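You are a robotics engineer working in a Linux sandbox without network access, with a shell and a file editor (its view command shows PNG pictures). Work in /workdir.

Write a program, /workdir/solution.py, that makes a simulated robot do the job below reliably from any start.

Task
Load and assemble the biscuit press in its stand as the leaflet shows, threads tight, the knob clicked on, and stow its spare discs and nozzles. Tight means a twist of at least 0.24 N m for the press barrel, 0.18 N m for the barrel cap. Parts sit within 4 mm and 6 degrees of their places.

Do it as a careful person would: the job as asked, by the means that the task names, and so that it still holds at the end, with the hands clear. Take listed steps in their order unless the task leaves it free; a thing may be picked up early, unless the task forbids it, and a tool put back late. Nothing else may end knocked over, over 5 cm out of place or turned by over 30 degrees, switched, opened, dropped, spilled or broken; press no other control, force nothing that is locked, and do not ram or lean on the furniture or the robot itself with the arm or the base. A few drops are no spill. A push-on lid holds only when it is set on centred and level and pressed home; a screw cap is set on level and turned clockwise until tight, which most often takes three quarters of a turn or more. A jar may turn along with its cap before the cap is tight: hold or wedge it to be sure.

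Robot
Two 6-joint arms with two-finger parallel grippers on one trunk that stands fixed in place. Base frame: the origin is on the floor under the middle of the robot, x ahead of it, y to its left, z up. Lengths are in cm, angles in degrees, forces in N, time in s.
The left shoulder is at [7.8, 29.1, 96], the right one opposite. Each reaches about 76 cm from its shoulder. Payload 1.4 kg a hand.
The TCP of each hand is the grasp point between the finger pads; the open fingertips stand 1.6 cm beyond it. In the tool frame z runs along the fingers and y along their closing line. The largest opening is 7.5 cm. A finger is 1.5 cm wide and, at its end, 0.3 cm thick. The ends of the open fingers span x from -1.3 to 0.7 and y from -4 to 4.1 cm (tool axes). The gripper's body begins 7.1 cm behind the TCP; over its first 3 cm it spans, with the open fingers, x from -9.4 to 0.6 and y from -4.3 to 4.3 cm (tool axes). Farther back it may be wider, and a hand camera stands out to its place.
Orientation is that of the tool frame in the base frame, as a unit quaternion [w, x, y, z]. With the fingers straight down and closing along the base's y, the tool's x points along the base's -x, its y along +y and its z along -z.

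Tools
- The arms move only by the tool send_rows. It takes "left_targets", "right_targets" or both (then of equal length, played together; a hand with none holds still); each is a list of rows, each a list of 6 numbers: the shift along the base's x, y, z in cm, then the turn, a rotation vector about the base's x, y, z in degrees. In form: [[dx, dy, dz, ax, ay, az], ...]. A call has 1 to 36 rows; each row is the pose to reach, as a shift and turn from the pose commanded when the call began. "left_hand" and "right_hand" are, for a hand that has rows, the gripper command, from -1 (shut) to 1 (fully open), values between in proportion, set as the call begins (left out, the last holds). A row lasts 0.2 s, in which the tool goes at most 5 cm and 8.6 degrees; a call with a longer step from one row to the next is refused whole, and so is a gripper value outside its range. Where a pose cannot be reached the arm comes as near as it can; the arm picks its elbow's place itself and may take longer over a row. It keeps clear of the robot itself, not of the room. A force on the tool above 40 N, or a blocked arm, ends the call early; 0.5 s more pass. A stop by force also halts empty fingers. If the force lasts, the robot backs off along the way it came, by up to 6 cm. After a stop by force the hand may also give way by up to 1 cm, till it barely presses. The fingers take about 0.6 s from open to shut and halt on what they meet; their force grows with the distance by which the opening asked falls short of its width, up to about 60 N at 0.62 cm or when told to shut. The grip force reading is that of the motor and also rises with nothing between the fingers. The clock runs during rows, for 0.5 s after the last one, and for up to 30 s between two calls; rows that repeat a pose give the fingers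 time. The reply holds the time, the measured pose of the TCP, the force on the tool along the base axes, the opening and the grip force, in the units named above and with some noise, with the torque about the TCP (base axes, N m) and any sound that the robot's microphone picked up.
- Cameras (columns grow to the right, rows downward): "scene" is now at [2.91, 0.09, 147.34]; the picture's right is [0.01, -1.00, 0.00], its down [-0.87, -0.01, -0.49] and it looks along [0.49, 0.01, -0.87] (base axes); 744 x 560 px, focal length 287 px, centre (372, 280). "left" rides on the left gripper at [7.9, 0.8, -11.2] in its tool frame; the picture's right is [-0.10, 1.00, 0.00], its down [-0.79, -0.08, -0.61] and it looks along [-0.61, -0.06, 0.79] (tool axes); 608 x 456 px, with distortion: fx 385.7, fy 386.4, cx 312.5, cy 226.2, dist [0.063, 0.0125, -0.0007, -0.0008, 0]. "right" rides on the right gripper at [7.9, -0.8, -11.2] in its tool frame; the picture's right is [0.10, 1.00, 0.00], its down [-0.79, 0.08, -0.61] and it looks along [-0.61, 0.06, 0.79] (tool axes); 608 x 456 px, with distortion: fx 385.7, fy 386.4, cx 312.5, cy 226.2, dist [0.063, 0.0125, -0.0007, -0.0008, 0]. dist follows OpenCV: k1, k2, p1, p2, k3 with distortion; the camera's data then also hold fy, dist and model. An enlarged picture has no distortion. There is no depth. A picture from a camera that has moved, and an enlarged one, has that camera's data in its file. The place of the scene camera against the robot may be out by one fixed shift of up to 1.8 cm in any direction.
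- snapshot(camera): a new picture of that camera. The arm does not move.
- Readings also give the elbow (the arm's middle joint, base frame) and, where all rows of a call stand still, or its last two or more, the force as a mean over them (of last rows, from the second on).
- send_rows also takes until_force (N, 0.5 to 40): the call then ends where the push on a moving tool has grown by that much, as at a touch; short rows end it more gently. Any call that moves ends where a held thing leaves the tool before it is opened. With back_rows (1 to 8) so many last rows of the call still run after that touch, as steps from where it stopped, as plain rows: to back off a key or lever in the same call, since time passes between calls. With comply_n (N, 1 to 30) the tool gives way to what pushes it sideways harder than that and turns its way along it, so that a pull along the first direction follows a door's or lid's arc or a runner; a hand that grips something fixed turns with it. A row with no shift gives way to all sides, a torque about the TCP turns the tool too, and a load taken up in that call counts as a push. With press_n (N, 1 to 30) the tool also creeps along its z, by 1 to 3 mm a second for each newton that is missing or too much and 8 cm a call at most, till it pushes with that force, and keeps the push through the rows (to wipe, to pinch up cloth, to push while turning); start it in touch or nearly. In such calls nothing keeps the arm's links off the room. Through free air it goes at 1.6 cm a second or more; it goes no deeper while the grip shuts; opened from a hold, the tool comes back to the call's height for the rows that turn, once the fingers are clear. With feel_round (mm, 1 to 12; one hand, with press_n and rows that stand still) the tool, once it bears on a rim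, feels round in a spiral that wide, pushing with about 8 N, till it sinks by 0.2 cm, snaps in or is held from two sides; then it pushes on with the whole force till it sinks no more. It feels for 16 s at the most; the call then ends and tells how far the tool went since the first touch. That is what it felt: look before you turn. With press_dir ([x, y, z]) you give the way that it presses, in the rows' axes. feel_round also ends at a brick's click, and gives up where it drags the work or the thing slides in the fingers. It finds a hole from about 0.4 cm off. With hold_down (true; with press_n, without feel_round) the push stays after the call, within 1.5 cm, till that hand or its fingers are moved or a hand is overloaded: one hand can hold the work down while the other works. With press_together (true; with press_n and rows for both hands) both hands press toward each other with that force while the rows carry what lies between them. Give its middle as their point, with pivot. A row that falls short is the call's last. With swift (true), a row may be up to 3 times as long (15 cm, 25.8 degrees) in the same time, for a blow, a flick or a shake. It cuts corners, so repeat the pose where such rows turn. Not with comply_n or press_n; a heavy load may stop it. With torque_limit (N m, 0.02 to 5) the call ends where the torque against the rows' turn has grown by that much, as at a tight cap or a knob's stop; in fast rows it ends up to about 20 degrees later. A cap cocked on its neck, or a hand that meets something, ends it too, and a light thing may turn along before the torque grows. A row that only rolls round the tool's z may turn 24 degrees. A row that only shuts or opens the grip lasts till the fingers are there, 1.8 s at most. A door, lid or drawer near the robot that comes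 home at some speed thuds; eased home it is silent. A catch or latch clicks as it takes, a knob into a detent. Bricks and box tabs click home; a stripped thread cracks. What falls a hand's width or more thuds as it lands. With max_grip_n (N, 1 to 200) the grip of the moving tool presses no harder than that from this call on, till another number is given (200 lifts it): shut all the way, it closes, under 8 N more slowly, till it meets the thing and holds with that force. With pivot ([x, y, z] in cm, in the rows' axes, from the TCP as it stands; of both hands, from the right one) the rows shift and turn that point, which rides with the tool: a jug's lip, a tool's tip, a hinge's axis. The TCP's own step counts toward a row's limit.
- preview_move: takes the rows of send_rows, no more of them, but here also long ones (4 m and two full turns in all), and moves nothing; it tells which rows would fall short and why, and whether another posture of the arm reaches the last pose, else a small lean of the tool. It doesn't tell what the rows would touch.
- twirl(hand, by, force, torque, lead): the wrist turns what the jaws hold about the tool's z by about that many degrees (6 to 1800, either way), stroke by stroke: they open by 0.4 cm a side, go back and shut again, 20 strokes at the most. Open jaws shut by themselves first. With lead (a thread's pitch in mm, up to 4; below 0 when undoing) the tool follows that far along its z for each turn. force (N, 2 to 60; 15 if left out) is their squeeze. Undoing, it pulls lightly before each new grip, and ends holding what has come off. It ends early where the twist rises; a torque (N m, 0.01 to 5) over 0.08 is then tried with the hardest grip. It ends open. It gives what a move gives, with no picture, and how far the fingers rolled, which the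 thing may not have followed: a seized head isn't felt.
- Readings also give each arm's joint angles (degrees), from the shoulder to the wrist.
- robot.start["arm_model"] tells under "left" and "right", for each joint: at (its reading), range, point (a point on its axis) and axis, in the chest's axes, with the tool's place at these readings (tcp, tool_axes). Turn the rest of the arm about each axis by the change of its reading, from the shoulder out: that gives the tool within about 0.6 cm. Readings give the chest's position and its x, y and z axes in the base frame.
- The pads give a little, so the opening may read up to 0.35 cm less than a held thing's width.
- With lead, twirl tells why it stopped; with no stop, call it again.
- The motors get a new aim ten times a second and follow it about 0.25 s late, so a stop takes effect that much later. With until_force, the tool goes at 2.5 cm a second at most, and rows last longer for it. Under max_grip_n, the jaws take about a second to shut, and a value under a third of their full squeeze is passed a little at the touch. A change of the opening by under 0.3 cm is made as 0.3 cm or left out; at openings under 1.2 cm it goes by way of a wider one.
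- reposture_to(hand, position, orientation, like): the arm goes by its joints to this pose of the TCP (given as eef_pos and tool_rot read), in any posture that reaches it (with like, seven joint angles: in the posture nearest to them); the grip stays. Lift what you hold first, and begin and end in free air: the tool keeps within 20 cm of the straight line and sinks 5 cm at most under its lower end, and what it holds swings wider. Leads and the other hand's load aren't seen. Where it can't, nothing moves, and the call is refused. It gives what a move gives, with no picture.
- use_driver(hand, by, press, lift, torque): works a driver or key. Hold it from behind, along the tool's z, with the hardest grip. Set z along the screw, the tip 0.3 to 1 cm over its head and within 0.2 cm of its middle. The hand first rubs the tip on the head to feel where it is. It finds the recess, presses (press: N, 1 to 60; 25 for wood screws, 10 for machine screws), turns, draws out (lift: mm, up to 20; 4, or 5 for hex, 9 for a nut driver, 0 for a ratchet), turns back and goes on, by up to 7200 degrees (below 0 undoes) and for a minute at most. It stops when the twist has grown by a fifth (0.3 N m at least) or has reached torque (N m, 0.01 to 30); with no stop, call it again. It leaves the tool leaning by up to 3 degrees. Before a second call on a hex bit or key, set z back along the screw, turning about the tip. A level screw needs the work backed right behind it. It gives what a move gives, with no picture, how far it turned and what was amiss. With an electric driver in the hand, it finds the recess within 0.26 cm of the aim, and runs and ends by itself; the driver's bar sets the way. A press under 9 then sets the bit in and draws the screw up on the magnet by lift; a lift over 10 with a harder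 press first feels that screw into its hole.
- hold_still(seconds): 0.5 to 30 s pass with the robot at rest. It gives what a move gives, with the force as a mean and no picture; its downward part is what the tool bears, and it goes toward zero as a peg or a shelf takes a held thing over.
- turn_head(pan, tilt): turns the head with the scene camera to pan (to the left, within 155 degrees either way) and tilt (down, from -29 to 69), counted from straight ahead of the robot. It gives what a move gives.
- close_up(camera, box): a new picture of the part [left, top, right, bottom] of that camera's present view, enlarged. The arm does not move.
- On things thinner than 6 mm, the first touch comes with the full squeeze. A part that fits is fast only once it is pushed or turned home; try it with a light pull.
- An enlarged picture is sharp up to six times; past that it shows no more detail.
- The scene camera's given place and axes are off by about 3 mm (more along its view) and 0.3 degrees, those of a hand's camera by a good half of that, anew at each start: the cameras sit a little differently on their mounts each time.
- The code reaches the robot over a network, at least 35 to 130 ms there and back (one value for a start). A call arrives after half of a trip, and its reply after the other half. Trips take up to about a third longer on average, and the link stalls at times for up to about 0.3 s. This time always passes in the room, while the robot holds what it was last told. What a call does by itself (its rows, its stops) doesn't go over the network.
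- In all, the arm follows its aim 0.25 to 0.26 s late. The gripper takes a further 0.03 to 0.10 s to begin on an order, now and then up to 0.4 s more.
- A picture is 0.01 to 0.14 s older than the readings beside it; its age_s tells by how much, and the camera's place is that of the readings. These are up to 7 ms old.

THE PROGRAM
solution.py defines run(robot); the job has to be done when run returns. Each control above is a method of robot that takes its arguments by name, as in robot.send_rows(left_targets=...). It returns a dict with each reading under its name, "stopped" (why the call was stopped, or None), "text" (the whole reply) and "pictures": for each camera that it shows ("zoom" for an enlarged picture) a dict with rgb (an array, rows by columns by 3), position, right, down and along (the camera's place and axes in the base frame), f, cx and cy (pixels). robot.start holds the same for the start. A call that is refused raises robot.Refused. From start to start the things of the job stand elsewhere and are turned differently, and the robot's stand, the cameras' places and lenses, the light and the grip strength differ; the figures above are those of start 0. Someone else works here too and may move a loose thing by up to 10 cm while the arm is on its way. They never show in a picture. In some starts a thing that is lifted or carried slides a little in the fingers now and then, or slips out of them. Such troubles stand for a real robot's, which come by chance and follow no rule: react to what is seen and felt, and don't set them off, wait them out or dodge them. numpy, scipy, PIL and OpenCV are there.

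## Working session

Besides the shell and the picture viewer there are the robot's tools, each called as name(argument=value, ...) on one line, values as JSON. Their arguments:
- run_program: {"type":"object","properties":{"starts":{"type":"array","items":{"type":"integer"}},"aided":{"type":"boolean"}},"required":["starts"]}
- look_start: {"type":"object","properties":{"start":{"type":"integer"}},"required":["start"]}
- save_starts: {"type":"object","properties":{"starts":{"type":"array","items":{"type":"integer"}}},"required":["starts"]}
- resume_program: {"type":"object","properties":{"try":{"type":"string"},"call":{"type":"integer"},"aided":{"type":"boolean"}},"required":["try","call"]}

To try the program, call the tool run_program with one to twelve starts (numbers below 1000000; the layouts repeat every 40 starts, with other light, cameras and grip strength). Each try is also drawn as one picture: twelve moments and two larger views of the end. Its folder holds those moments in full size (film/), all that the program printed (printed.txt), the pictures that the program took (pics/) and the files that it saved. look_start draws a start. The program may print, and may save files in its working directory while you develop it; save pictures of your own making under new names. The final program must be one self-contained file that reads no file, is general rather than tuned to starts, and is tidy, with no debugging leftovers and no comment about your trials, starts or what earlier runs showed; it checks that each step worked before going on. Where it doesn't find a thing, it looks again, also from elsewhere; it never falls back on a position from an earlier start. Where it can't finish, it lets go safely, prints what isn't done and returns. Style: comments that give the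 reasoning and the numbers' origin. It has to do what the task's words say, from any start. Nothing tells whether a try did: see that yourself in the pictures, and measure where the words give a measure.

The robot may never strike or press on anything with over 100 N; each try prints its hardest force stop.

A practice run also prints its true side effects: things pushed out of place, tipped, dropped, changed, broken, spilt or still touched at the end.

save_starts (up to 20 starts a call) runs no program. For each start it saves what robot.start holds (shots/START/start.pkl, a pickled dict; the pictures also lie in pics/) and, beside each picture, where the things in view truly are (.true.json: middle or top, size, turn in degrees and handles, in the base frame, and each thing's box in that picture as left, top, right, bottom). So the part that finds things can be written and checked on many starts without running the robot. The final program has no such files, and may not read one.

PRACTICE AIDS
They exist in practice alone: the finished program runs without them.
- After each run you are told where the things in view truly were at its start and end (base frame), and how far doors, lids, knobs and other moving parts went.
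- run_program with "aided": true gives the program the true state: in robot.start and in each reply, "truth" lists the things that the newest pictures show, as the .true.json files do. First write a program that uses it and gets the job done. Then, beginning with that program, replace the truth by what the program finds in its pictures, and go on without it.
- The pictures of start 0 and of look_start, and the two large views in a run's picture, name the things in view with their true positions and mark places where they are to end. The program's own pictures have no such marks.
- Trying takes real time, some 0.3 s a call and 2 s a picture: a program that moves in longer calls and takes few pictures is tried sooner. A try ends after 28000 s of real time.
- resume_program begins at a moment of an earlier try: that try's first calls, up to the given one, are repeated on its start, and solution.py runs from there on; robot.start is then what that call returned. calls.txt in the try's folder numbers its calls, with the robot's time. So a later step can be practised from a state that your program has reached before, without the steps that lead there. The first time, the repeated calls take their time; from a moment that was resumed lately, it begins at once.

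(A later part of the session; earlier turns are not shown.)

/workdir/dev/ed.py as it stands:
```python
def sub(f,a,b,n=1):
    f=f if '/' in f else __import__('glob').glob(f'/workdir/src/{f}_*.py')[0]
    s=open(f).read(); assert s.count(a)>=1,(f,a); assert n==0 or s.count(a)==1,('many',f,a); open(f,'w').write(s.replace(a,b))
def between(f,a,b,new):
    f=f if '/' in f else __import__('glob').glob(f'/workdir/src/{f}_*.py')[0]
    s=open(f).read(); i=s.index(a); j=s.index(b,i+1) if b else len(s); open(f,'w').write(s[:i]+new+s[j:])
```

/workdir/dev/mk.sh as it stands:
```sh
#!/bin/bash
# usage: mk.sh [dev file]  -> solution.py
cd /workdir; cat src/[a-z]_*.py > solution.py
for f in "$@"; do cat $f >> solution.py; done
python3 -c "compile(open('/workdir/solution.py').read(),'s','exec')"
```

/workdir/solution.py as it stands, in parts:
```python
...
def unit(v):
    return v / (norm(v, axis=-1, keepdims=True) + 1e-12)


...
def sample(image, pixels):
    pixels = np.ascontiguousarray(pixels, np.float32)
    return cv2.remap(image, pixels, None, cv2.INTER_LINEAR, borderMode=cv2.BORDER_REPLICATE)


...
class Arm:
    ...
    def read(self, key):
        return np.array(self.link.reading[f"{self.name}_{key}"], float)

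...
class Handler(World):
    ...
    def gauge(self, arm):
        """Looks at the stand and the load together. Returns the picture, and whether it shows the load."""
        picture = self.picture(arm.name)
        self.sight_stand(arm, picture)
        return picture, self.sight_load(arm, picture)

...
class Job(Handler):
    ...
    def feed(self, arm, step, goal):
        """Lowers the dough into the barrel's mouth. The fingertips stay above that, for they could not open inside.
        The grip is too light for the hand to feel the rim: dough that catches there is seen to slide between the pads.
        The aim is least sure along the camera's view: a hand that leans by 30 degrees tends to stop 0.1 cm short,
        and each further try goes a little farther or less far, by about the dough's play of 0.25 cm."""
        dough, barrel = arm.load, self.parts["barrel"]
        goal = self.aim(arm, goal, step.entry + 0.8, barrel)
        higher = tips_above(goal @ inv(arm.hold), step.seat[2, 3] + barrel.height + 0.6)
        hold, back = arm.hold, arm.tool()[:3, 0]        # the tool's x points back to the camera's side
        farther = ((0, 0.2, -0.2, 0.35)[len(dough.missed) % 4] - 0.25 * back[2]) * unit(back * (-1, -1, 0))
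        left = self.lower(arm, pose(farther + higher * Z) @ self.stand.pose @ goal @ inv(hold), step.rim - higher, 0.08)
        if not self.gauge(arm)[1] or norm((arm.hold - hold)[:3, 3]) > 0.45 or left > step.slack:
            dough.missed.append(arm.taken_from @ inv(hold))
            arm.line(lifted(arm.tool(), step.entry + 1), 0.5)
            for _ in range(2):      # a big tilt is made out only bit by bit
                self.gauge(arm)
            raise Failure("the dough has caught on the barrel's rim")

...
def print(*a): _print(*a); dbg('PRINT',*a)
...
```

```bash
cd /workdir; cat > /tmp/e7.py <<'E'
exec(open('/workdir/dev/ed.py').read())
sub('j','''        The aim is least sure along the camera's view: a hand that leans by 30 degrees tends to stop 0.1 cm short,
        and each further try goes a little farther or less far, by about the dough's play of 0.25 cm."""''',
'''        The aim is least sure along the camera's view; a hand that leans by 30 degrees tends to stop 0.12 cm short."""''')
sub('j','''        farther = ((0, 0.2, -0.2, 0.35)[len(dough.missed) % 4] - 0.25 * back[2]) * unit(back * (-1, -1, 0))
''','''        farther = 0.24 * np.clip(-back[2], 0, 0.5) * unit(back * (-1, -1, 0))
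''')
sub('j','''            for _ in range(2):      # a big tilt is made out only bit by bit
                self.gauge(arm)
''','''            self.gauge(arm)     # clear of the barrel, it shows better how it now sits in the hand
''')
E
python3 /tmp/e7.py; dev/mk.sh; cp solution.py /tmp/solution_092.py; rm -rf /tmp/src_092; cp -r src /tmp/src_092; awk 'length>130' solution.py | wc -l; diff /tmp/solution_090.py solution.py; python3 -c "
import random
random.seed(); L=random.sample(range(40),10); print([40*random.randrange(10,2000)+l for l in L],L)"
```

```text
0
650c650
<         self.missed = []        # tool poses at which the fingers did not close on it
---
>         self.missed = []        # tool poses of the grips that have failed on it
2216d2215
<         rim = step.rim
2219,2221d2217
<             if step.name == "dough":        # the fingertips fit into the barrel's mouth, but could not open there
<                 higher = tips_above(goal @ inv(arm.hold), step.seat[2, 3] + self.parts["barrel"].height + 0.6)
<                 goal, rim = lifted(goal, higher), rim - higher
2223c2219
<             left = self.lower(arm, target @ inv(arm.hold), rim, 0.08 + 0.015 * count)
---
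>             left = self.lower(arm, target @ inv(arm.hold), step.rim, 0.08 + 0.015 * count)
2225,2226c2221
<                 if not self.gauge(arm)[1] and step.name == "dough":
<                     raise Failure("the dough has tipped in the fingers")
---
>                 self.gauge(arm)
2232a2228,2243
>     def feed(self, arm, step, goal):
>         """Lowers the dough into the barrel's mouth. The fingertips stay above that, for they could not open inside.
>         The grip is too light for the hand to feel the rim: dough that catches there is seen to slide between the pads.
>         The aim is least sure along the camera's view; a hand that leans by 30 degrees tends to stop 0.12 cm short."""
>         dough, barrel = arm.load, self.parts["barrel"]
>         goal = self.aim(arm, goal, step.entry + 0.8, barrel)
>         higher = tips_above(goal @ inv(arm.hold), step.seat[2, 3] + barrel.height + 0.6)
>         hold, back = arm.hold, arm.tool()[:3, 0]        # the tool's x points back to the camera's side
>         farther = 0.24 * np.clip(-back[2], 0, 0.5) * unit(back * (-1, -1, 0))
>         left = self.lower(arm, pose(farther + higher * Z) @ self.stand.pose @ goal @ inv(hold), step.rim - higher, 0.08)
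>         if not self.gauge(arm)[1] or norm((arm.hold - hold)[:3, 3]) > 0.45 or left > step.slack:
>             dough.missed.append(arm.taken_from @ inv(hold))
>             arm.line(lifted(arm.tool(), step.entry + 1), 0.5)
>             self.gauge(arm)     # clear of the barrel, it shows better how it now sits in the hand
>             raise Failure("the dough has caught on the barrel's rim")
> 
2282a2294,2295
>         elif part.name == "dough":
>             self.feed(arm, step, goal)
2321,2322c2334,2337
<             fit = Fit(picture, part, EXACT, neighbours(picture, part, self.in_view(arm)))
<             return part.pose if fit.colour_share(0) > 0.72 else None
---
>             others = neighbours(picture, part, self.in_view(arm))
>             inside, on_rim = (Fit(picture, Body(part.solids, lifted(part.pose, up)), EXACT, others).colour_share(0) > 0.72
>                               for up in (0, 10.5))
>             return part.pose if inside and not on_rim else None
2434c2449
<         mishaps, failed = Counter(), None
---
>         mishaps, since, failed = Counter(), {}, None
2445c2460,2461
<                 if mishaps[failed] >= 10:
---
>                 now = self.link.reading["t"]
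>                 if mishaps[failed] >= 10 or now > since.setdefault(failed, now) + 1200:     # a step takes 100 to 400 s
[32869, 50699, 77124, 71176, 48043, 40775, 65367, 49417, 58210, 34279] [29, 19, 4, 16, 3, 15, 7, 17, 10, 39]
```

```bash
cd /workdir; cmp solution.py /tmp/solution_092.py && echo same; wc -l solution.py; python3 -c "import ast;ast.parse(open('solution.py').read());print('ok')"
```

```text
same
2478 solution.py
ok
```

run_program(starts=[32869,50699,77124,71176,48043,40775])

```text
start 32869: the program ran to its end; ended at 1493 s after 773 calls; force stops 0; side effects: none; picture: runs/092_start32869/film.png
truly, at the start (base frame, cm): press stand middle [47.3, 3.9, 74.9], turned -71.0 degrees; six-sided end ring middle [33.7, 22.1, 73.8], turned 162.0 degrees; pattern disc middle [47.4, -14.1, 75.4], turned -93.0 degrees; pattern disc middle [49.0, -21.5, 76.4], turned -93.0 degrees; pattern disc middle [44.6, -21.3, 76.4], turned -93.0 degrees; chilled dough roll middle [31.7, 9.5, 75.9], turned 101.0 degrees; plunger middle [33.5, -3.2, 77.6], turned 44.0 degrees; piping nozzle middle [33.7, -20.3, 74.9], turned 171.0 degrees; piping nozzle middle [39.7, -15.2, 74.9], turned 86.0 degrees; press barrel middle [44.5, 24.0, 75.3], turned 103.0 degrees; barrel cap middle [37.2, 36.0, 73.7], turned -46.0 degrees; plunger knob middle [50.6, 41.6, 74.4], turned -180.0 degrees; saucer middle [31.7, 9.5, 73.6], turned 101.0 degrees; drying block middle [47.1, -17.9, 74.4], turned -93.0 degrees; leaflet middle [67.8, 2.5, 86.3], turned -87.0 degrees
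truly, at the end (base frame, cm): press stand middle [47.3, 4.0, 74.9], turned -72.0 degrees; six-sided end ring middle [45.5, 9.4, 76.0], turned 168.0 degrees; pattern disc middle [45.5, 9.4, 75.8], turned -44.0 degrees; pattern disc middle [45.9, 0.7, 77.4], turned -72.0 degrees; pattern disc middle [50.5, 2.5, 77.4], turned -72.0 degrees; chilled dough roll middle [45.6, 9.4, 78.5], turned 125.0 degrees; plunger middle [45.6, 9.4, 85.6], turned 61.0 degrees; piping nozzle middle [52.1, -3.1, 77.1], turned 140.0 degrees; piping nozzle middle [47.7, -4.7, 77.1], turned 74.0 degrees; press barrel middle [45.5, 9.4, 81.0], turned -155.0 degrees; barrel cap middle [45.5, 9.4, 85.8], turned -48.0 degrees; plunger knob middle [45.6, 9.4, 90.5], turned 161.0 degrees; pineapple biscuit middle [32.4, 53.6, 74.5], turned -70.0 degrees; pineapple biscuit middle [32.4, 59.5, 74.5], turned -110.0 degrees; pineapple biscuit middle [38.2, 53.6, 74.5], turned 170.0 degrees; biscuit sheet middle [35.3, 59.5, 73.4], turned -90.0 degrees
The press is assembled.

start 50699: the program ran to its end; ended at 1744 s after 807 calls; force stops 0; side effects: none; picture: runs/092_start50699/film.png
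truly, at the start (base frame, cm): press stand middle [30.1, -0.8, 74.9], turned -93.0 degrees; six-sided end ring middle [20.1, 13.2, 73.8], turned 3.0 degrees; pattern disc middle [37.1, -16.3, 75.4], turned -91.0 degrees; pattern disc middle [39.0, -23.6, 76.4], turned -91.0 degrees; pattern disc middle [34.6, -23.5, 76.4], turned -91.0 degrees; chilled dough roll middle [17.4, -1.2, 75.9], turned 81.0 degrees; plunger middle [35.2, 14.2, 77.6], turned 5.0 degrees; piping nozzle middle [23.7, -27.6, 74.9], turned 96.0 degrees; piping nozzle middle [19.1, -19.5, 74.9], turned 81.0 degrees; press barrel middle [39.1, 23.8, 75.3], turned -81.0 degrees; barrel cap middle [28.0, 27.2, 73.7], turned -177.0 degrees; plunger knob middle [18.0, 24.6, 74.4], turned -145.0 degrees; drying block middle [37.0, -20.1, 74.4], turned -91.0 degrees; leaflet middle [53.5, -1.1, 86.3], turned -90.0 degrees; saucer middle [17.4, -1.2, 73.6], turned 81.0 degrees; tub lid middle [36.0, 54.5, 74.7], turned -90.0 degrees
truly, at the end (base frame, cm): press stand middle [30.2, -0.8, 74.9], turned -93.0 degrees; six-sided end ring middle [30.5, 5.0, 76.0], turned 26.0 degrees; pattern disc middle [30.4, 5.1, 75.8], turned -56.0 degrees; pattern disc middle [39.0, -23.6, 76.4], turned -91.0 degrees; pattern disc middle [34.6, -23.5, 76.4], turned -91.0 degrees; chilled dough roll middle [17.4, -1.2, 75.9], turned 81.0 degrees; plunger middle [35.2, 14.2, 77.6], turned 5.0 degrees; piping nozzle middle [23.7, -27.6, 74.9], turned 96.0 degrees; piping nozzle middle [19.1, -19.5, 74.9], turned 81.0 degrees; press barrel middle [30.5, 5.0, 81.0], turned -63.0 degrees; barrel cap middle [27.7, 27.3, 73.7], turned -178.0 degrees; plunger knob middle [18.0, 24.6, 74.4], turned -145.0 degrees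; pineapple biscuit middle [23.2, 48.6, 74.5], turned 170.0 degrees; pineapple biscuit middle [23.2, 54.5, 74.5], turned 130.0 degrees; pineapple biscuit middle [17.4, 54.5, 74.5], turned -110.0 degrees; biscuit sheet middle [20.3, 54.5, 73.4], turned -90.0 degrees
At the barrel: the right arm was stopped: stopped in row 7 (right hand): the held thing left the tool; the commanded pose is now the measured one.
At the dough: the left hand does not get where it should.
At the dough: the left hand does not get where it should.
At the dough: the right hand does not get where it should.
At the dough: the left hand does not get where it should.
At the dough: the left hand does not get where it should.
At the dough: the left hand does not get where it should.
At the dough: the left hand does not get where it should.
At the dough: the left hand does not get where it should.
At the dough: the left hand does not get where it should.
At the dough: the left hand does not get where it should.
Not done: dough, plunger, cap, knob, blue disc, yellow disc, first nozzle, second nozzle.

start 77124: the program ran to its end; ended at 1352 s after 673 calls; force stops 0; side effects: none; picture: runs/092_start77124/film.png
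truly, at the start (base frame, cm): press stand middle [50.5, 6.6, 74.9], turned -82.0 degrees; six-sided end ring middle [37.1, 24.0, 73.8], turned 4.0 degrees; pattern disc middle [49.0, -12.6, 75.4], turned -93.0 degrees; pattern disc middle [50.7, -20.0, 76.4], turned -93.0 degrees; pattern disc middle [46.3, -19.8, 76.4], turned -93.0 degrees; chilled dough roll middle [32.1, 11.0, 75.9], turned 88.0 degrees; plunger middle [31.0, 0.3, 77.6], turned 73.0 degrees; piping nozzle middle [37.7, 2.1, 74.9], turned -46.0 degrees; piping nozzle middle [39.0, -15.8, 74.9], turned 63.0 degrees; press barrel middle [57.5, 29.3, 75.3], turned 35.0 degrees; barrel cap middle [44.5, 35.0, 73.7], turned 112.0 degrees; plunger knob middle [54.3, 43.1, 74.4], turned -98.0 degrees; saucer middle [32.1, 11.0, 73.6], turned 88.0 degrees; drying block middle [48.8, -16.4, 74.4], turned -93.0 degrees; leaflet middle [68.4, 3.0, 86.3], turned -89.0 degrees
truly, at the end (base frame, cm): press stand middle [50.5, 6.6, 74.9], turned -82.0 degrees; six-sided end ring middle [49.7, 12.4, 76.0], turned -24.0 degrees; pattern disc middle [49.8, 12.3, 75.8], turned -51.0 degrees; pattern disc middle [48.6, 3.7, 77.4], turned -84.0 degrees; pattern disc middle [53.2, 4.4, 77.4], turned -79.0 degrees; chilled dough roll middle [49.9, 12.5, 78.5], turned 118.0 degrees; plunger middle [49.8, 12.4, 85.6], turned 112.0 degrees; piping nozzle middle [49.3, -1.9, 77.1], turned -69.0 degrees; piping nozzle middle [54.0, -1.2, 77.1], turned 110.0 degrees; press barrel middle [49.7, 12.4, 81.0], turned -172.0 degrees; barrel cap middle [49.7, 12.4, 85.8], turned 116.0 degrees; plunger knob middle [49.8, 12.4, 90.5], turned -137.0 degrees; pineapple biscuit middle [32.4, 53.6, 74.5], turned -70.0 degrees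; pineapple biscuit middle [32.4, 59.5, 74.5], turned -110.0 degrees; pineapple biscuit middle [38.2, 53.6, 74.5], turned 170.0 degrees; biscuit sheet middle [35.3, 59.5, 73.4], turned -90.0 degrees
The press is assembled.

start 71176: the program ran to its end; ended at 1302 s after 647 calls; force stops 0; side effects: none; picture: runs/092_start71176/film.png
truly, at the start (base frame, cm): press stand middle [39.6, 1.6, 74.9], turned -91.0 degrees; six-sided end ring middle [28.3, 22.8, 73.8], turned -101.0 degrees; pattern disc middle [38.0, -14.8, 75.4], turned -83.0 degrees; pattern disc middle [41.0, -21.8, 76.4], turned -83.0 degrees; pattern disc middle [36.6, -22.3, 76.4], turned -83.0 degrees; chilled dough roll middle [24.9, 12.1, 75.9], turned 106.0 degrees; plunger middle [24.2, -10.4, 77.6], turned 153.0 degrees; piping nozzle middle [26.4, -31.2, 74.9], turned -93.0 degrees; piping nozzle middle [57.5, -27.4, 74.9], turned 76.0 degrees; press barrel middle [24.4, 36.8, 75.3], turned 128.0 degrees; barrel cap middle [40.1, 23.2, 73.7], turned -137.0 degrees; plunger knob middle [34.2, 38.6, 74.4], turned -132.0 degrees; saucer middle [24.9, 12.1, 73.6], turned 106.0 degrees; drying block middle [38.5, -18.6, 74.4], turned -83.0 degrees; leaflet middle [56.1, -1.5, 86.3], turned -90.0 degrees; pineapple biscuit middle [28.2, 48.6, 74.5], turned 170.0 degrees
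truly, at the end (base frame, cm): press stand middle [39.6, 1.6, 74.9], turned -91.0 degrees; six-sided end ring middle [39.8, 7.4, 76.0], turned -91.0 degrees; pattern disc middle [39.8, 7.4, 75.8], turned -72.0 degrees; pattern disc middle [37.2, -0.7, 77.4], turned -93.0 degrees; pattern disc middle [41.8, -1.0, 77.4], turned -89.0 degrees; chilled dough roll middle [39.9, 7.5, 78.5], turned 34.0 degrees; plunger middle [39.8, 7.4, 85.6], turned -170.0 degrees; piping nozzle middle [37.0, -6.8, 77.1], turned -144.0 degrees; piping nozzle middle [41.9, -6.7, 77.1], turned 106.0 degrees; press barrel middle [39.8, 7.4, 81.0], turned -177.0 degrees; barrel cap middle [39.8, 7.4, 85.8], turned -172.0 degrees; plunger knob middle [39.8, 7.4, 90.5], turned -152.0 degrees; pineapple biscuit middle [22.4, 48.6, 74.5], turned -70.0 degrees; pineapple biscuit middle [28.2, 48.6, 74.5], turned 170.0 degrees; pineapple biscuit middle [22.4, 54.5, 74.5], turned -110.0 degrees; pineapple biscuit middle [28.2, 54.5, 74.5], turned 130.0 degrees
The press is assembled.

start 48043: the program ran to its end; ended at 1385 s after 679 calls; force stops 0; side effects: none; picture: runs/092_start48043/film.png
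truly, at the start (base frame, cm): press stand middle [35.5, -1.5, 74.9], turned 83.0 degrees; six-sided end ring middle [27.5, 24.7, 73.8], turned -46.0 degrees; pattern disc middle [36.5, -21.9, 75.4], turned -86.0 degrees; pattern disc middle [39.1, -29.0, 76.4], turned -86.0 degrees; pattern disc middle [34.7, -29.3, 76.4], turned -86.0 degrees; chilled dough roll middle [22.6, -1.0, 75.9], turned 96.0 degrees; plunger middle [20.2, 13.8, 77.6], turned -3.0 degrees; piping nozzle middle [28.1, -32.5, 74.9], turned -27.0 degrees; piping nozzle middle [37.6, -36.4, 74.9], turned 91.0 degrees; press barrel middle [54.8, 24.4, 75.3], turned -87.0 degrees; barrel cap middle [43.1, 21.9, 73.7], turned 58.0 degrees; plunger knob middle [22.0, -22.5, 74.4], turned -5.0 degrees; drying block middle [36.7, -25.6, 74.4], turned -86.0 degrees; saucer middle [22.6, -1.0, 73.6], turned 96.0 degrees; leaflet middle [55.7, -6.0, 86.3], turned -88.0 degrees; pineapple biscuit middle [28.2, 43.6, 74.5], turned 170.0 degrees
truly, at the end (base frame, cm): press stand middle [35.5, -1.5, 74.9], turned 83.0 degrees; six-sided end ring middle [34.8, -7.4, 76.0], turned -157.0 degrees; pattern disc middle [34.9, -7.3, 75.8], turned -56.0 degrees; pattern disc middle [38.3, 0.8, 77.4], turned -98.0 degrees; pattern disc middle [33.5, 1.1, 77.4], turned -99.0 degrees; chilled dough roll middle [34.8, -7.5, 78.5], turned 118.0 degrees; plunger middle [34.8, -7.4, 85.6], turned -149.0 degrees; piping nozzle middle [38.9, 6.3, 77.1], turned -54.0 degrees; piping nozzle middle [34.2, 7.1, 77.1], turned 135.0 degrees; press barrel middle [34.8, -7.4, 81.0], turned -4.0 degrees; barrel cap middle [34.8, -7.4, 85.8], turned 0.0 degrees; plunger knob middle [34.8, -7.4, 90.5], turned 25.0 degrees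; pineapple biscuit middle [22.3, 49.5, 74.5], turned -110.0 degrees; pineapple biscuit middle [22.3, 43.6, 74.5], turned -70.0 degrees; pineapple biscuit middle [28.2, 49.5, 74.5], turned 130.0 degrees; pineapple biscuit middle [28.2, 43.6, 74.5], turned 170.0 degrees
At the yellow disc: the yellow disc is not where it was.
The press is assembled.

start 40775: the program ran to its end; ended at 1289 s after 658 calls; force stops 0; side effects: none; picture: runs/092_start40775/film.png
truly, at the start (base frame, cm): press stand middle [46.7, 0.0, 74.9], turned -87.0 degrees; six-sided end ring middle [31.4, 17.1, 73.8], turned -89.0 degrees; pattern disc middle [46.0, -19.1, 75.4], turned -91.0 degrees; pattern disc middle [48.0, -26.4, 76.4], turned -91.0 degrees; pattern disc middle [43.6, -26.4, 76.4], turned -91.0 degrees; chilled dough roll middle [31.2, 7.0, 75.9], turned 96.0 degrees; plunger middle [41.5, 16.4, 77.6], turned 88.0 degrees; piping nozzle middle [37.5, -12.0, 74.9], turned 38.0 degrees; piping nozzle middle [53.8, -31.5, 74.9], turned 43.0 degrees; press barrel middle [41.5, 25.7, 75.3], turned 173.0 degrees; barrel cap middle [62.9, 30.7, 73.7], turned 25.0 degrees; plunger knob middle [30.3, -4.8, 74.4], turned -51.0 degrees; saucer middle [31.2, 7.0, 73.6], turned 96.0 degrees; pineapple biscuit middle [32.3, 48.6, 74.5], turned -70.0 degrees; pineapple biscuit middle [38.2, 48.6, 74.5], turned 170.0 degrees; drying block middle [46.0, -22.9, 74.4], turned -91.0 degrees
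truly, at the end (base frame, cm): press stand middle [46.6, 0.0, 74.9], turned -87.0 degrees; six-sided end ring middle [46.2, 5.9, 76.0], turned -147.0 degrees; pattern disc middle [46.2, 5.7, 75.8], turned -119.0 degrees; pattern disc middle [44.2, -2.8, 77.4], turned -84.0 degrees; pattern disc middle [49.0, -2.5, 77.4], turned -84.0 degrees; chilled dough roll middle [46.3, 5.9, 78.5], turned 100.0 degrees; plunger middle [46.1, 5.9, 85.6], turned 59.0 degrees; piping nozzle middle [44.6, -8.5, 77.1], turned 31.0 degrees; piping nozzle middle [49.6, -8.1, 77.1], turned 67.0 degrees; press barrel middle [46.2, 5.9, 81.0], turned -173.0 degrees; barrel cap middle [46.2, 5.9, 85.8], turned -12.0 degrees; plunger knob middle [46.1, 5.9, 90.5], turned -98.0 degrees; pineapple biscuit middle [32.3, 48.6, 74.5], turned -70.0 degrees; pineapple biscuit middle [32.3, 54.5, 74.5], turned -110.0 degrees; pineapple biscuit middle [38.2, 48.6, 74.5], turned 170.0 degrees; biscuit sheet middle [35.3, 54.5, 73.4], turned -90.0 degrees
The press is assembled.
```

```bash
cd /workdir/runs/092_start50699; ls; cat printed.txt | head -30; grep -n "" calls.txt | sed -n 280,420p | cut -c1-220
```

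```text
calls.txt
film
film.png
pics
printed.txt
solution.py
At the barrel: the right arm was stopped: stopped in row 7 (right hand): the held thing left the tool; the commanded pose is now the measured one.
At the dough: the left hand does not get where it should.
At the dough: the left hand does not get where it should.
At the dough: the right hand does not get where it should.
At the dough: the left hand does not get where it should.
At the dough: the left hand does not get where it should.
At the dough: the left hand does not get where it should.
At the dough: the left hand does not get where it should.
At the dough: the left hand does not get where it should.
At the dough: the left hand does not get where it should.
At the dough: the left hand does not get where it should.
Not done: dough, plunger, cap, knob, blue disc, yellow disc, first nozzle, second nozzle.
280:280 708.0 s send_rows
281:281 709.4 s send_rows
282:282 716.0 s send_rows
283:283 716.1 s snapshot
284:284 718.8 s send_rows
285:285 727.5 s send_rows
286:286 733.5 s send_rows
287:287 734.5 s send_rows
288:288 735.9 s send_rows
289:289 742.5 s send_rows
290:290 742.5 s snapshot
291:291 745.1 s send_rows
292:292 746.5 s send_rows
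293:293 747.3 s reposture_to
294:294 749.1 s send_rows
295:295 756.9 s send_rows
296:296 762.1 s send_rows
297:297 763.0 s send_rows
298:298 764.4 s send_rows
299:299 771.0 s send_rows
300:300 771.1 s snapshot
301:301 773.6 s send_rows
302:302 775.1 s send_rows
303:303 775.9 s reposture_to
304:304 777.7 s send_rows
305:305 785.5 s send_rows
306:306 790.7 s send_rows
307:307 791.7 s send_rows
308:308 793.1 s send_rows
309:309 799.7 s send_rows
310:310 799.8 s snapshot
311:311 802.4 s send_rows
312:312 803.7 s send_rows
313:313 804.5 s reposture_to
314:314 806.3 s send_rows
315:315 814.1 s send_rows
316:316 819.3 s send_rows
317:317 820.4 s send_rows
318:318 821.8 s send_rows
319:319 828.4 s send_rows
320:320 828.4 s snapshot
321:321 831.0 s send_rows
322:322 832.4 s send_rows
323:323 833.2 s reposture_to
324:324 835.0 s send_rows
325:325 836.6 s send_rows
326:326 837.4 s reposture_to
327:327 839.0 s send_rows
328:328 840.6 s send_rows
329:329 841.8 s send_rows
330:330 843.1 s send_rows
331:331 845.7 s send_rows
332:332 845.8 s snapshot
333:333 846.5 s snapshot
334:334 847.6 s reposture_to
335:335 848.4 s reposture_to
336:336 849.8 s send_rows
337:337 852.6 s send_rows
338:338 852.7 s snapshot
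339:339 859.3 s send_rows
340:340 860.6 s send_rows
341:341 860.7 s snapshot
342:342 862.2 s send_rows
343:343 867.6 s send_rows
344:344 867.7 s snapshot
345:345 868.6 s send_rows
346:346 869.4 s send_rows
347:347 870.2 s send_rows
348:348 871.0 s send_rows
349:349 871.7 s send_rows
350:350 872.5 s send_rows
351:351 873.3 s send_rows
352:352 874.1 s send_rows
353:353 874.9 s send_rows
354:354 875.7 s send_rows
355:355 876.5 s send_rows
356:356 877.2 s send_rows
357:357 878.0 s reposture_to
358:358 879.4 s send_rows
359:359 881.4 s send_rows
360:360 883.4 s send_rows
361:361 885.4 s send_rows
362:362 887.4 s send_rows
363:363 888.7 s send_rows
364:364 892.9 s send_rows
365:365 893.0 s close_up
366:366 893.1 s close_up
367:367 893.2 s close_up
368:368 893.3 s close_up
369:369 908.6 s reposture_to
370:370 909.4 s reposture_to
371:371 916.0 s send_rows
372:372 917.4 s send_rows
373:373 917.4 s snapshot
374:374 930.3 s send_rows
375:375 930.4 s snapshot
376:376 931.3 s send_rows
377:377 931.4 s snapshot
378:378 932.8 s send_rows
379:379 938.2 s send_rows
380:380 942.7 s send_rows
381:381 942.8 s snapshot
382:382 943.9 s send_rows
383:383 950.4 s send_rows
384:384 951.9 s send_rows
385:385 952.0 s snapshot
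386:386 953.5 s send_rows
387:387 954.6 s send_rows
388:388 960.6 s send_rows
389:389 960.6 s snapshot
390:390 961.5 s send_rows
391:391 962.5 s send_rows
392:392 963.2 s send_rows
393:393 964.0 s send_rows
394:394 964.8 s send_rows
395:395 965.6 s send_rows
396:396 966.4 s send_rows
397:397 967.2 s send_rows
398:398 967.9 s send_rows
399:399 968.7 s send_rows
400:400 969.5 s send_rows
401:401 970.3 s send_rows
402:402 970.4 s snapshot
403:403 973.4 s send_rows
404:404 974.6 s send_rows
405:405 975.6 s send_rows
406:406 976.6 s send_rows
407:407 976.7 s snapshot
408:408 977.5 s send_rows
409:409 978.3 s send_rows
410:410 979.1 s send_rows
411:411 980.0 s send_rows
412:412 980.8 s send_rows
413:413 981.5 s send_rows
414:414 982.3 s send_rows
415:415 983.1 s send_rows
416:416 983.9 s send_rows
417:417 984.7 s send_rows
418:418 985.5 s send_rows
419:419 986.2 s send_rows
420:420 987.0 s reposture_to
```

View /workdir/runs/092_start50699/film.png

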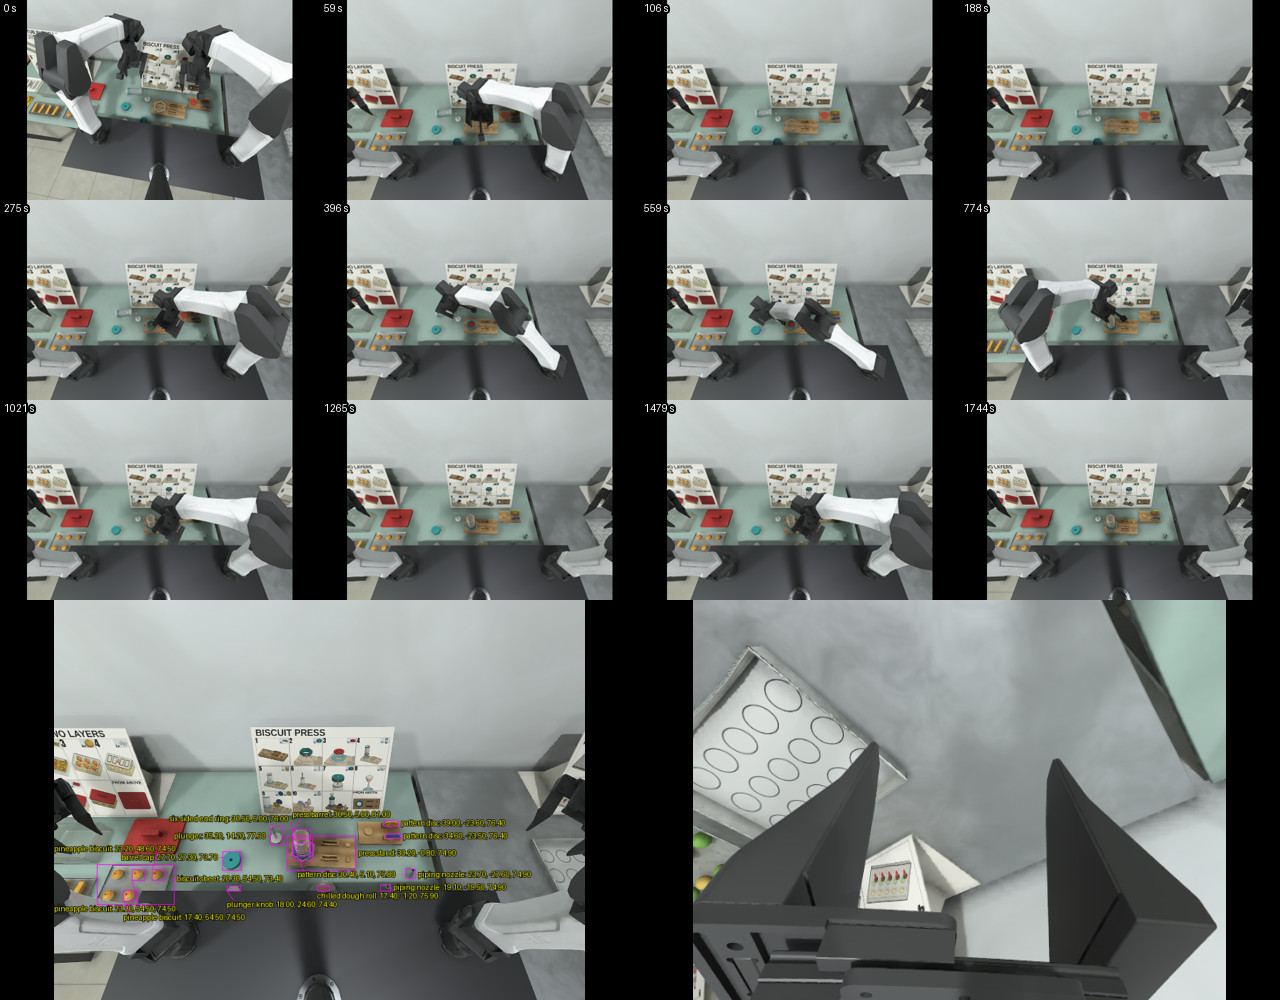

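```bash
cd /workdir/src; wc -l *; cat e_arm.py
```

```text
   102 a_geometry.py
   113 b_shapes.py
   342 c_vision.py
   171 d_parts.py
   266 e_arm.py
   185 f_plan.py
   138 g_survey.py
   354 h_world.py
   322 i_handle.py
   485 j_job.py
  2478 total

# ---------------------------------------------------------------------------
# Arms. Moves are planned in joint angles, because the joints' friction and the
# errors of their readings both belong to single joints.
# ---------------------------------------------------------------------------

# Link lengths and joint ranges as robot.start["arm_model"] gives them.
UPPER_ARM, FOREARM, WRIST, HAND = 26.4, np.array([24.5, 0, 6]), 7.4, np.array([4.4, 0, 16.63])
ROLL_MOTOR = np.array([6.8, 0, -WRIST])     # the middle of the motor that stands out ahead of the wrist
LOWEST = np.array([-148, -88, 2, -88, 2, -118.0])
HIGHEST = np.array([173, 118, 175, 88, 178, 118.0])
DOWN = np.diag([-1.0, 1, -1])
PARKED = np.array([-45, 0, 95, 80, 90, 0.0])    # swung outward, clear of the head camera's view of the table
# Friction makes each joint stop this many degrees short of its aim, moving up and moving down.
DRAG = np.array([[0.35, 1.55, 0.75, 1.2, 1.05, 0.85], [0.35, 1.75, 1.45, 1.15, 1.05, 0.85]])
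STIFFNESS = np.array([1.4, 1.4, 1.4, 0.175, 0.175, 0.175])      # N m for each degree that a joint trails its aim
FULL_OPENING = 7.5
TIP = np.array([0, 0, 1.6])     # midway between the fingertips' ends, in the tool frame
TIP_CORNERS = TIP + np.outer((-0.69, 0.69), X)


class Failure(Exception):
    """A step did not work out."""


class Stopped(Failure):
    """The robot ended a move early."""


class Link:
    """The robot, with its latest readings at hand."""

    def __init__(self, robot):
        self.robot, self.reading = robot, dict(robot.start)

    def call(self, control, **arguments):
        try:
            reply = getattr(self.robot, control)(**arguments)
        except self.robot.Refused as refusal:
            raise Failure(f"the robot refused a call: {refusal}") from refusal
        self.reading.update(reply)
        return reply


class Arm:
    """One arm: its kinematics, what its readings miss, what it holds, and its moves."""

    def __init__(self, link, name):
        self.link, self.name, self.side = link, name, 1 if name == "right" else -1
        self.base = np.array(link.reading["chest position"]) + (6, -30 * self.side, 0)
        self.aim, self.drag = self.joints, DRAG.copy()
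        shot, q = link.reading["pictures"][name], self.read("tool_rot")
        self.mount = inv(pose(self.read("eef_pos"), Rotation.from_quat(np.roll(q, -1)).as_matrix())) @ camera_pose(shot)
        self.mount_doubt = spread(0.16, 0.15)
        # What the readings miss: an offset for each joint, a shift of the whole arm against the
        # head camera, and a small remainder that holds only near the posture of the last picture.
        self.error = np.zeros(15)
        self.doubt = np.diag(np.r_[[2.5] * 6, [1.0] * 3, [0.15] * 3, [0.3] * 3] ** 2)
        self.looked_from = self.joints
        self.load, self.hold = None, None       # the part in the hand, and its pose in the tool frame
        self.taken_from, self.held_width = None, 0.0

    def read(self, key):
        return np.array(self.link.reading[f"{self.name}_{key}"], float)

    @property
    def joints(self):
        return np.delete(self.read("joint angles"), 2)

    @property
    def opening(self):
        return float(self.read("opening"))

    @property
    def touches(self):
        """Whether the hand bears on something. In free air the upward force reads within 1.2 N of zero."""
        return self.read("contact_force")[2] > 1.6

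    @property
    def has_lost_load(self):
        return self.load is not None and (self.opening < self.held_width / 2 or self.read("finger_force") < 1)

    def support(self):
        """The upward force on the hand, as a mean over a short rest."""
        self.play([self.aim] * 4)
        return self.read("mean force")[2]

    def chain(self, q):
        """Elbow, wrist, tool pose and roll motor for joint angles (or an array of them), taken at face value."""
        q0, q1, q2, q3, q4, q5 = np.moveaxis(q, -1, 0)
        turret = about(2, self.side * q0)
        elbow = self.base + turret @ (2 * X) + turret @ about(1, q1) @ (UPPER_ARM * Z)
        wrist = elbow + turret @ about(1, q1 + q2 - 90) @ FOREARM
        pitch = turret @ about(1, q1 + q2 + q3 - 180)
        R = pitch @ about(0, self.side * (90 - q4)) @ about(2, -self.side * q5) @ DOWN
        return elbow, wrist, pose(wrist - pitch @ (WRIST * Z) + R @ HAND, R), wrist + pitch @ ROLL_MOTOR

    def tool(self, q=None, error=None):
        """Where the tool truly is at these readings."""
        q, error = self.joints if q is None else q, self.error if error is None else error
        return nudged(self.chain(q + error[:6])[2], np.r_[error[6:9], 0, 0, 0] + error[9:])

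    def solve(self, T):
        """The readings at which the tool truly is at T (NaN out of reach); undoes tool()."""
        T = nudged(T, -np.r_[self.error[6:9], 0, 0, 0] - self.error[9:])
        x, y, z = np.moveaxis(T[..., :3, 3] - T[..., :3, :3] @ HAND - self.base, -1, 0)
        azimuth = np.degrees(np.arctan2(y, x))
        M = about(2, -azimuth) @ T[..., :3, :3] @ DOWN
        pitch, roll = np.arctan2(M[..., 0, 2], M[..., 2, 2]), np.arctan2(M[..., 1, 0], M[..., 1, 1])
        out, up = np.hypot(x, y) - 2 + WRIST * np.sin(pitch), z + WRIST * np.cos(pitch)
        span, forearm = np.hypot(out, up), norm(FOREARM)
        with np.errstate(invalid="ignore"):
            q1 = np.arctan2(out, up) - np.arccos((UPPER_ARM ** 2 + span ** 2 - forearm ** 2) / (2 * UPPER_ARM * span))
            q2 = np.arccos((span ** 2 - UPPER_ARM ** 2 - forearm ** 2) / (2 * UPPER_ARM * forearm))
        q2 = q2 + np.arctan2(FOREARM[2], FOREARM[0])
        q4 = np.pi / 2 + self.side * np.arcsin(np.clip(M[..., 1, 2], -1, 1))
        q = [self.side * np.radians(azimuth), q1, q2, pitch + np.pi - q1 - q2, q4, -self.side * roll]
        return np.degrees(np.stack(q, -1)) - self.error[:6]

    # -- learning the errors from pictures --

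    def camera(self):
        """The hand camera's pose, its covariance, and how the pose depends on the errors."""
        kept = np.exp(-norm((self.joints - self.looked_from) / (40, 40, 40, 60, 60, 120)))
        fade = np.r_[np.ones(9), np.full(6, kept)]
        self.error, self.doubt = self.error * fade, self.doubt * np.outer(fade, fade)
        self.doubt[9:, 9:] += spread(0.15, 0.3) * (1 - kept ** 2) + spread(0.02, 0.04)
        self.looked_from = self.joints
        T = self.tool() @ self.mount
        H = np.array([step_between(T, self.tool(error=self.error + 0.01 * e) @ self.mount) for e in np.eye(15)]).T * 100
        return T, H @ self.doubt @ H.T, H

    def learn(self, expected, found, found_covariance):
        T, covariance, H = expected
        gain = self.doubt @ H.T @ np.linalg.inv(covariance)
        self.error = self.error + gain @ step_between(T, found)
        self.doubt = self.doubt - gain @ (covariance - found_covariance) @ gain.T

    # -- moving --

    def play(self, aims, opening=None, **options):
        """Sends joint aims as rows, with more rows between them where a step would be too long."""
        if opening is not None:
            options[f"{self.name}_hand"] = float(np.clip(2 * opening / FULL_OPENING - 1, -1, 1))
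        # A row may be 5 cm and 8.6 degrees long. A load is carried at half that speed, so it doesn't fly far if it slips.
        rows, last, longest = [], self.aim, (2.3, 6) if self.load else (4.5, 8)
        for aim in aims:
            tenths = self.chain(np.linspace(last, aim, 11))[2]
            steps = np.array([step_between(a, b) for a, b in zip(tenths, tenths[1:])]) * 10
            count = int(max(norm(steps[:, :3], axis=1).max() / longest[0], norm(steps[:, 3:], axis=1).max() / longest[1])) + 1
            rows += list(np.linspace(last, aim, count + 1)[1:])
            last = aim
        for first in range(0, len(rows), 36):
            start, batch = self.chain(self.aim)[2], np.array(rows[first:first + 36])
            targets = [step_between(start, T).tolist() for T in self.chain(batch)[2]]
            reply = self.link.call("send_rows", **{f"{self.name}_targets": targets}, **options)
            self.aim = batch[-1]
            if reply["stopped"]:
                self.reset_aim()
                raise Stopped(f"the {self.name} arm was stopped: {reply['stopped']}")
        return reply

    def reset_aim(self):
        """Rows count from the commanded pose, which a stop or a row that falls short makes uncertain.
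        This commands a known one."""
        self.aim = self.joints
        T = self.chain(self.aim)[2]
        with suppress(Failure):
            self.link.call("reposture_to", hand=self.name, position=T[:3, 3].tolist(), like=self.read("joint angles").tolist(),
                           orientation=np.roll(Rotation.from_matrix(T[:3, :3]).as_quat(), 1).tolist())

    def lead(self, direction):
        """How far ahead of the joints the aim has to be for them to move that way."""
        return np.where(direction > 0, self.drag[0], self.drag[1]) * np.sign(direction)

    def rest(self, q):
        """The aim in the middle of the friction's dead band, where the joints stick firmly at q."""
        return q + (self.drag[0] - self.drag[1]) / 2

    def strain(self, q, force):
        """How far the aim has to lie beyond the joint angles q for the TCP to push with a force."""
        levers = np.degrees(self.chain(q + 0.01 * np.eye(6))[2][:, :3, 3] - self.chain(q)[2][:3, 3])       # in metres
        return levers @ force / STIFFNESS

    def give(self, q):
        """By how many cm the aim has to lead the TCP for each newton of a downward push."""
        return norm((self.chain(q + self.strain(q, -Z))[2] - self.chain(q)[2])[:3, 3])

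    def pulse(self, q, force):
        """Pushes straight down from the joint angles q for a second, and eases off within the same call:
        the robot takes an arm for blocked if a call ends with its aim far ahead."""
        return self.play([q + self.strain(q, -push * Z) for push in (force / 2, *[force] * 5, 5, 5)])

    def bear_down(self, path, force, **options):
        """Takes the joints from the first point of a path through the others, pushing straight down, and keeps the push.
        The robot takes an arm for blocked if the aim leads by 14 cm, so a soft posture pushes less than asked."""
        force = min(force, 11 / max(self.give(q) for q in path))
        aims = [q + self.lead(np.sign(q - before)) + self.strain(q, -force * Z) for before, q in zip(path, path[1:])]
        return self.play(aims + aims[-1:] * 2, **options)

    def follow(self, path, **options):
        """Takes the joints through a path, each led by its drag in the direction that it moves.
        What the joints miss at its end corrects the drag for the next move, unless something holds them up."""
        aims, at, way = [], self.joints, np.zeros(6)
        for q in path:
            moving = np.abs(q - at) > 0.06
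            way = np.where(moving, np.sign(q - at), way)
            lead = np.where(way == 0, self.rest(np.zeros(6)), self.lead(way))
            if not aims:
                aims.append(at + lead)
            at = np.where(moving, q, at)
            aims.append(at + lead)
        reply = self.play(aims + [aims[-1]] * 2 + [self.rest(at)], **options)
        if self.has_lost_load:
            raise Failure(f"the {self.load.name} has slipped out of the fingers")
        if not self.touches:
            short = np.clip((at - self.joints) * way, -0.4, 0.4)
            self.drag = np.clip(self.drag + 0.6 * short * np.array([way > 0, way < 0]), 0.4 * DRAG, 1.3 * DRAG + 0.3)
        return reply

    def line(self, T, pitch=1.5, **options):
        """Takes the tool straight to T, by pitch (cm) a row."""
        start = self.tool()
        step = step_between(start, T)
        count = int(max(norm(step[:3]) / pitch, norm(step[3:]) / 5)) + 1
        path = self.solve(np.array([nudged(start, step * (k + 1) / count) for k in range(count)]))
        if np.isnan(path).any():
            raise Failure(f"the {self.name} arm cannot reach that far")
        return self.follow(path, **options)

    def by_wrist(self, q, point, goal):
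        """q with the wrist's joints changed so that a point of the tool comes over goal, at much the same height."""
        def place(joints):
            return apply(self.tool(joints), point) * (1, 1, 0.6)
        J = np.array([place(q + e) - place(q) for e in np.eye(6)[3:]]).T
        miss = np.r_[goal[:2] - place(q)[:2], 0]
        return q + np.r_[0, 0, 0, np.linalg.solve(J.T @ J + np.diag([0.002, 0.002, 0.02]), J.T @ miss)]

    def settle(self, T, point=TIP, tolerance=(0.06, 0.12)):
        """Creeps up on T until a point of the tool is within tolerance, sideways and in height. The big joints
        move in jerks of a millimetre or two, so the last bit is left to the wrist."""
        goal = apply(T, point)
        for count in range(12):
            sideways, height = np.multiply(tolerance, max(count - 4, 1))        # if that takes long, less will do
            miss = goal - apply(self.tool(), point)
            askew = count < 7 and norm(step_between(self.tool(), T)[3:]) > 1.2
            if norm(miss[:2]) > max(sideways, 0.3) or abs(miss[2]) > height or askew:
                self.line(T)
            elif norm(miss[:2]) > sideways:
                self.follow([self.by_wrist(self.joints, point, goal)])
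            else:
                return
        if norm(goal - apply(self.tool(), point)) > 0.8:
            self.reset_aim()
            raise Failure(f"the {self.name} hand does not get where it should")

    def rise(self, height):
        """Lifts the hand straight up or, at full stretch, by swinging the whole arm up: about 1.2 degrees for each cm."""
        T = drawn_up(self.tool(), height)
        if self.solve(T)[2] > 22:
            self.line(T, 0.8)
        else:
            self.follow([self.joints - (0, 1.2 * height, 0, 0, 0, 0)])

    def set_fingers(self, opening, force=200):
        self.play([self.aim] * (7 if opening == 0 or force < 8 else 3), opening, max_grip_n=force)
```

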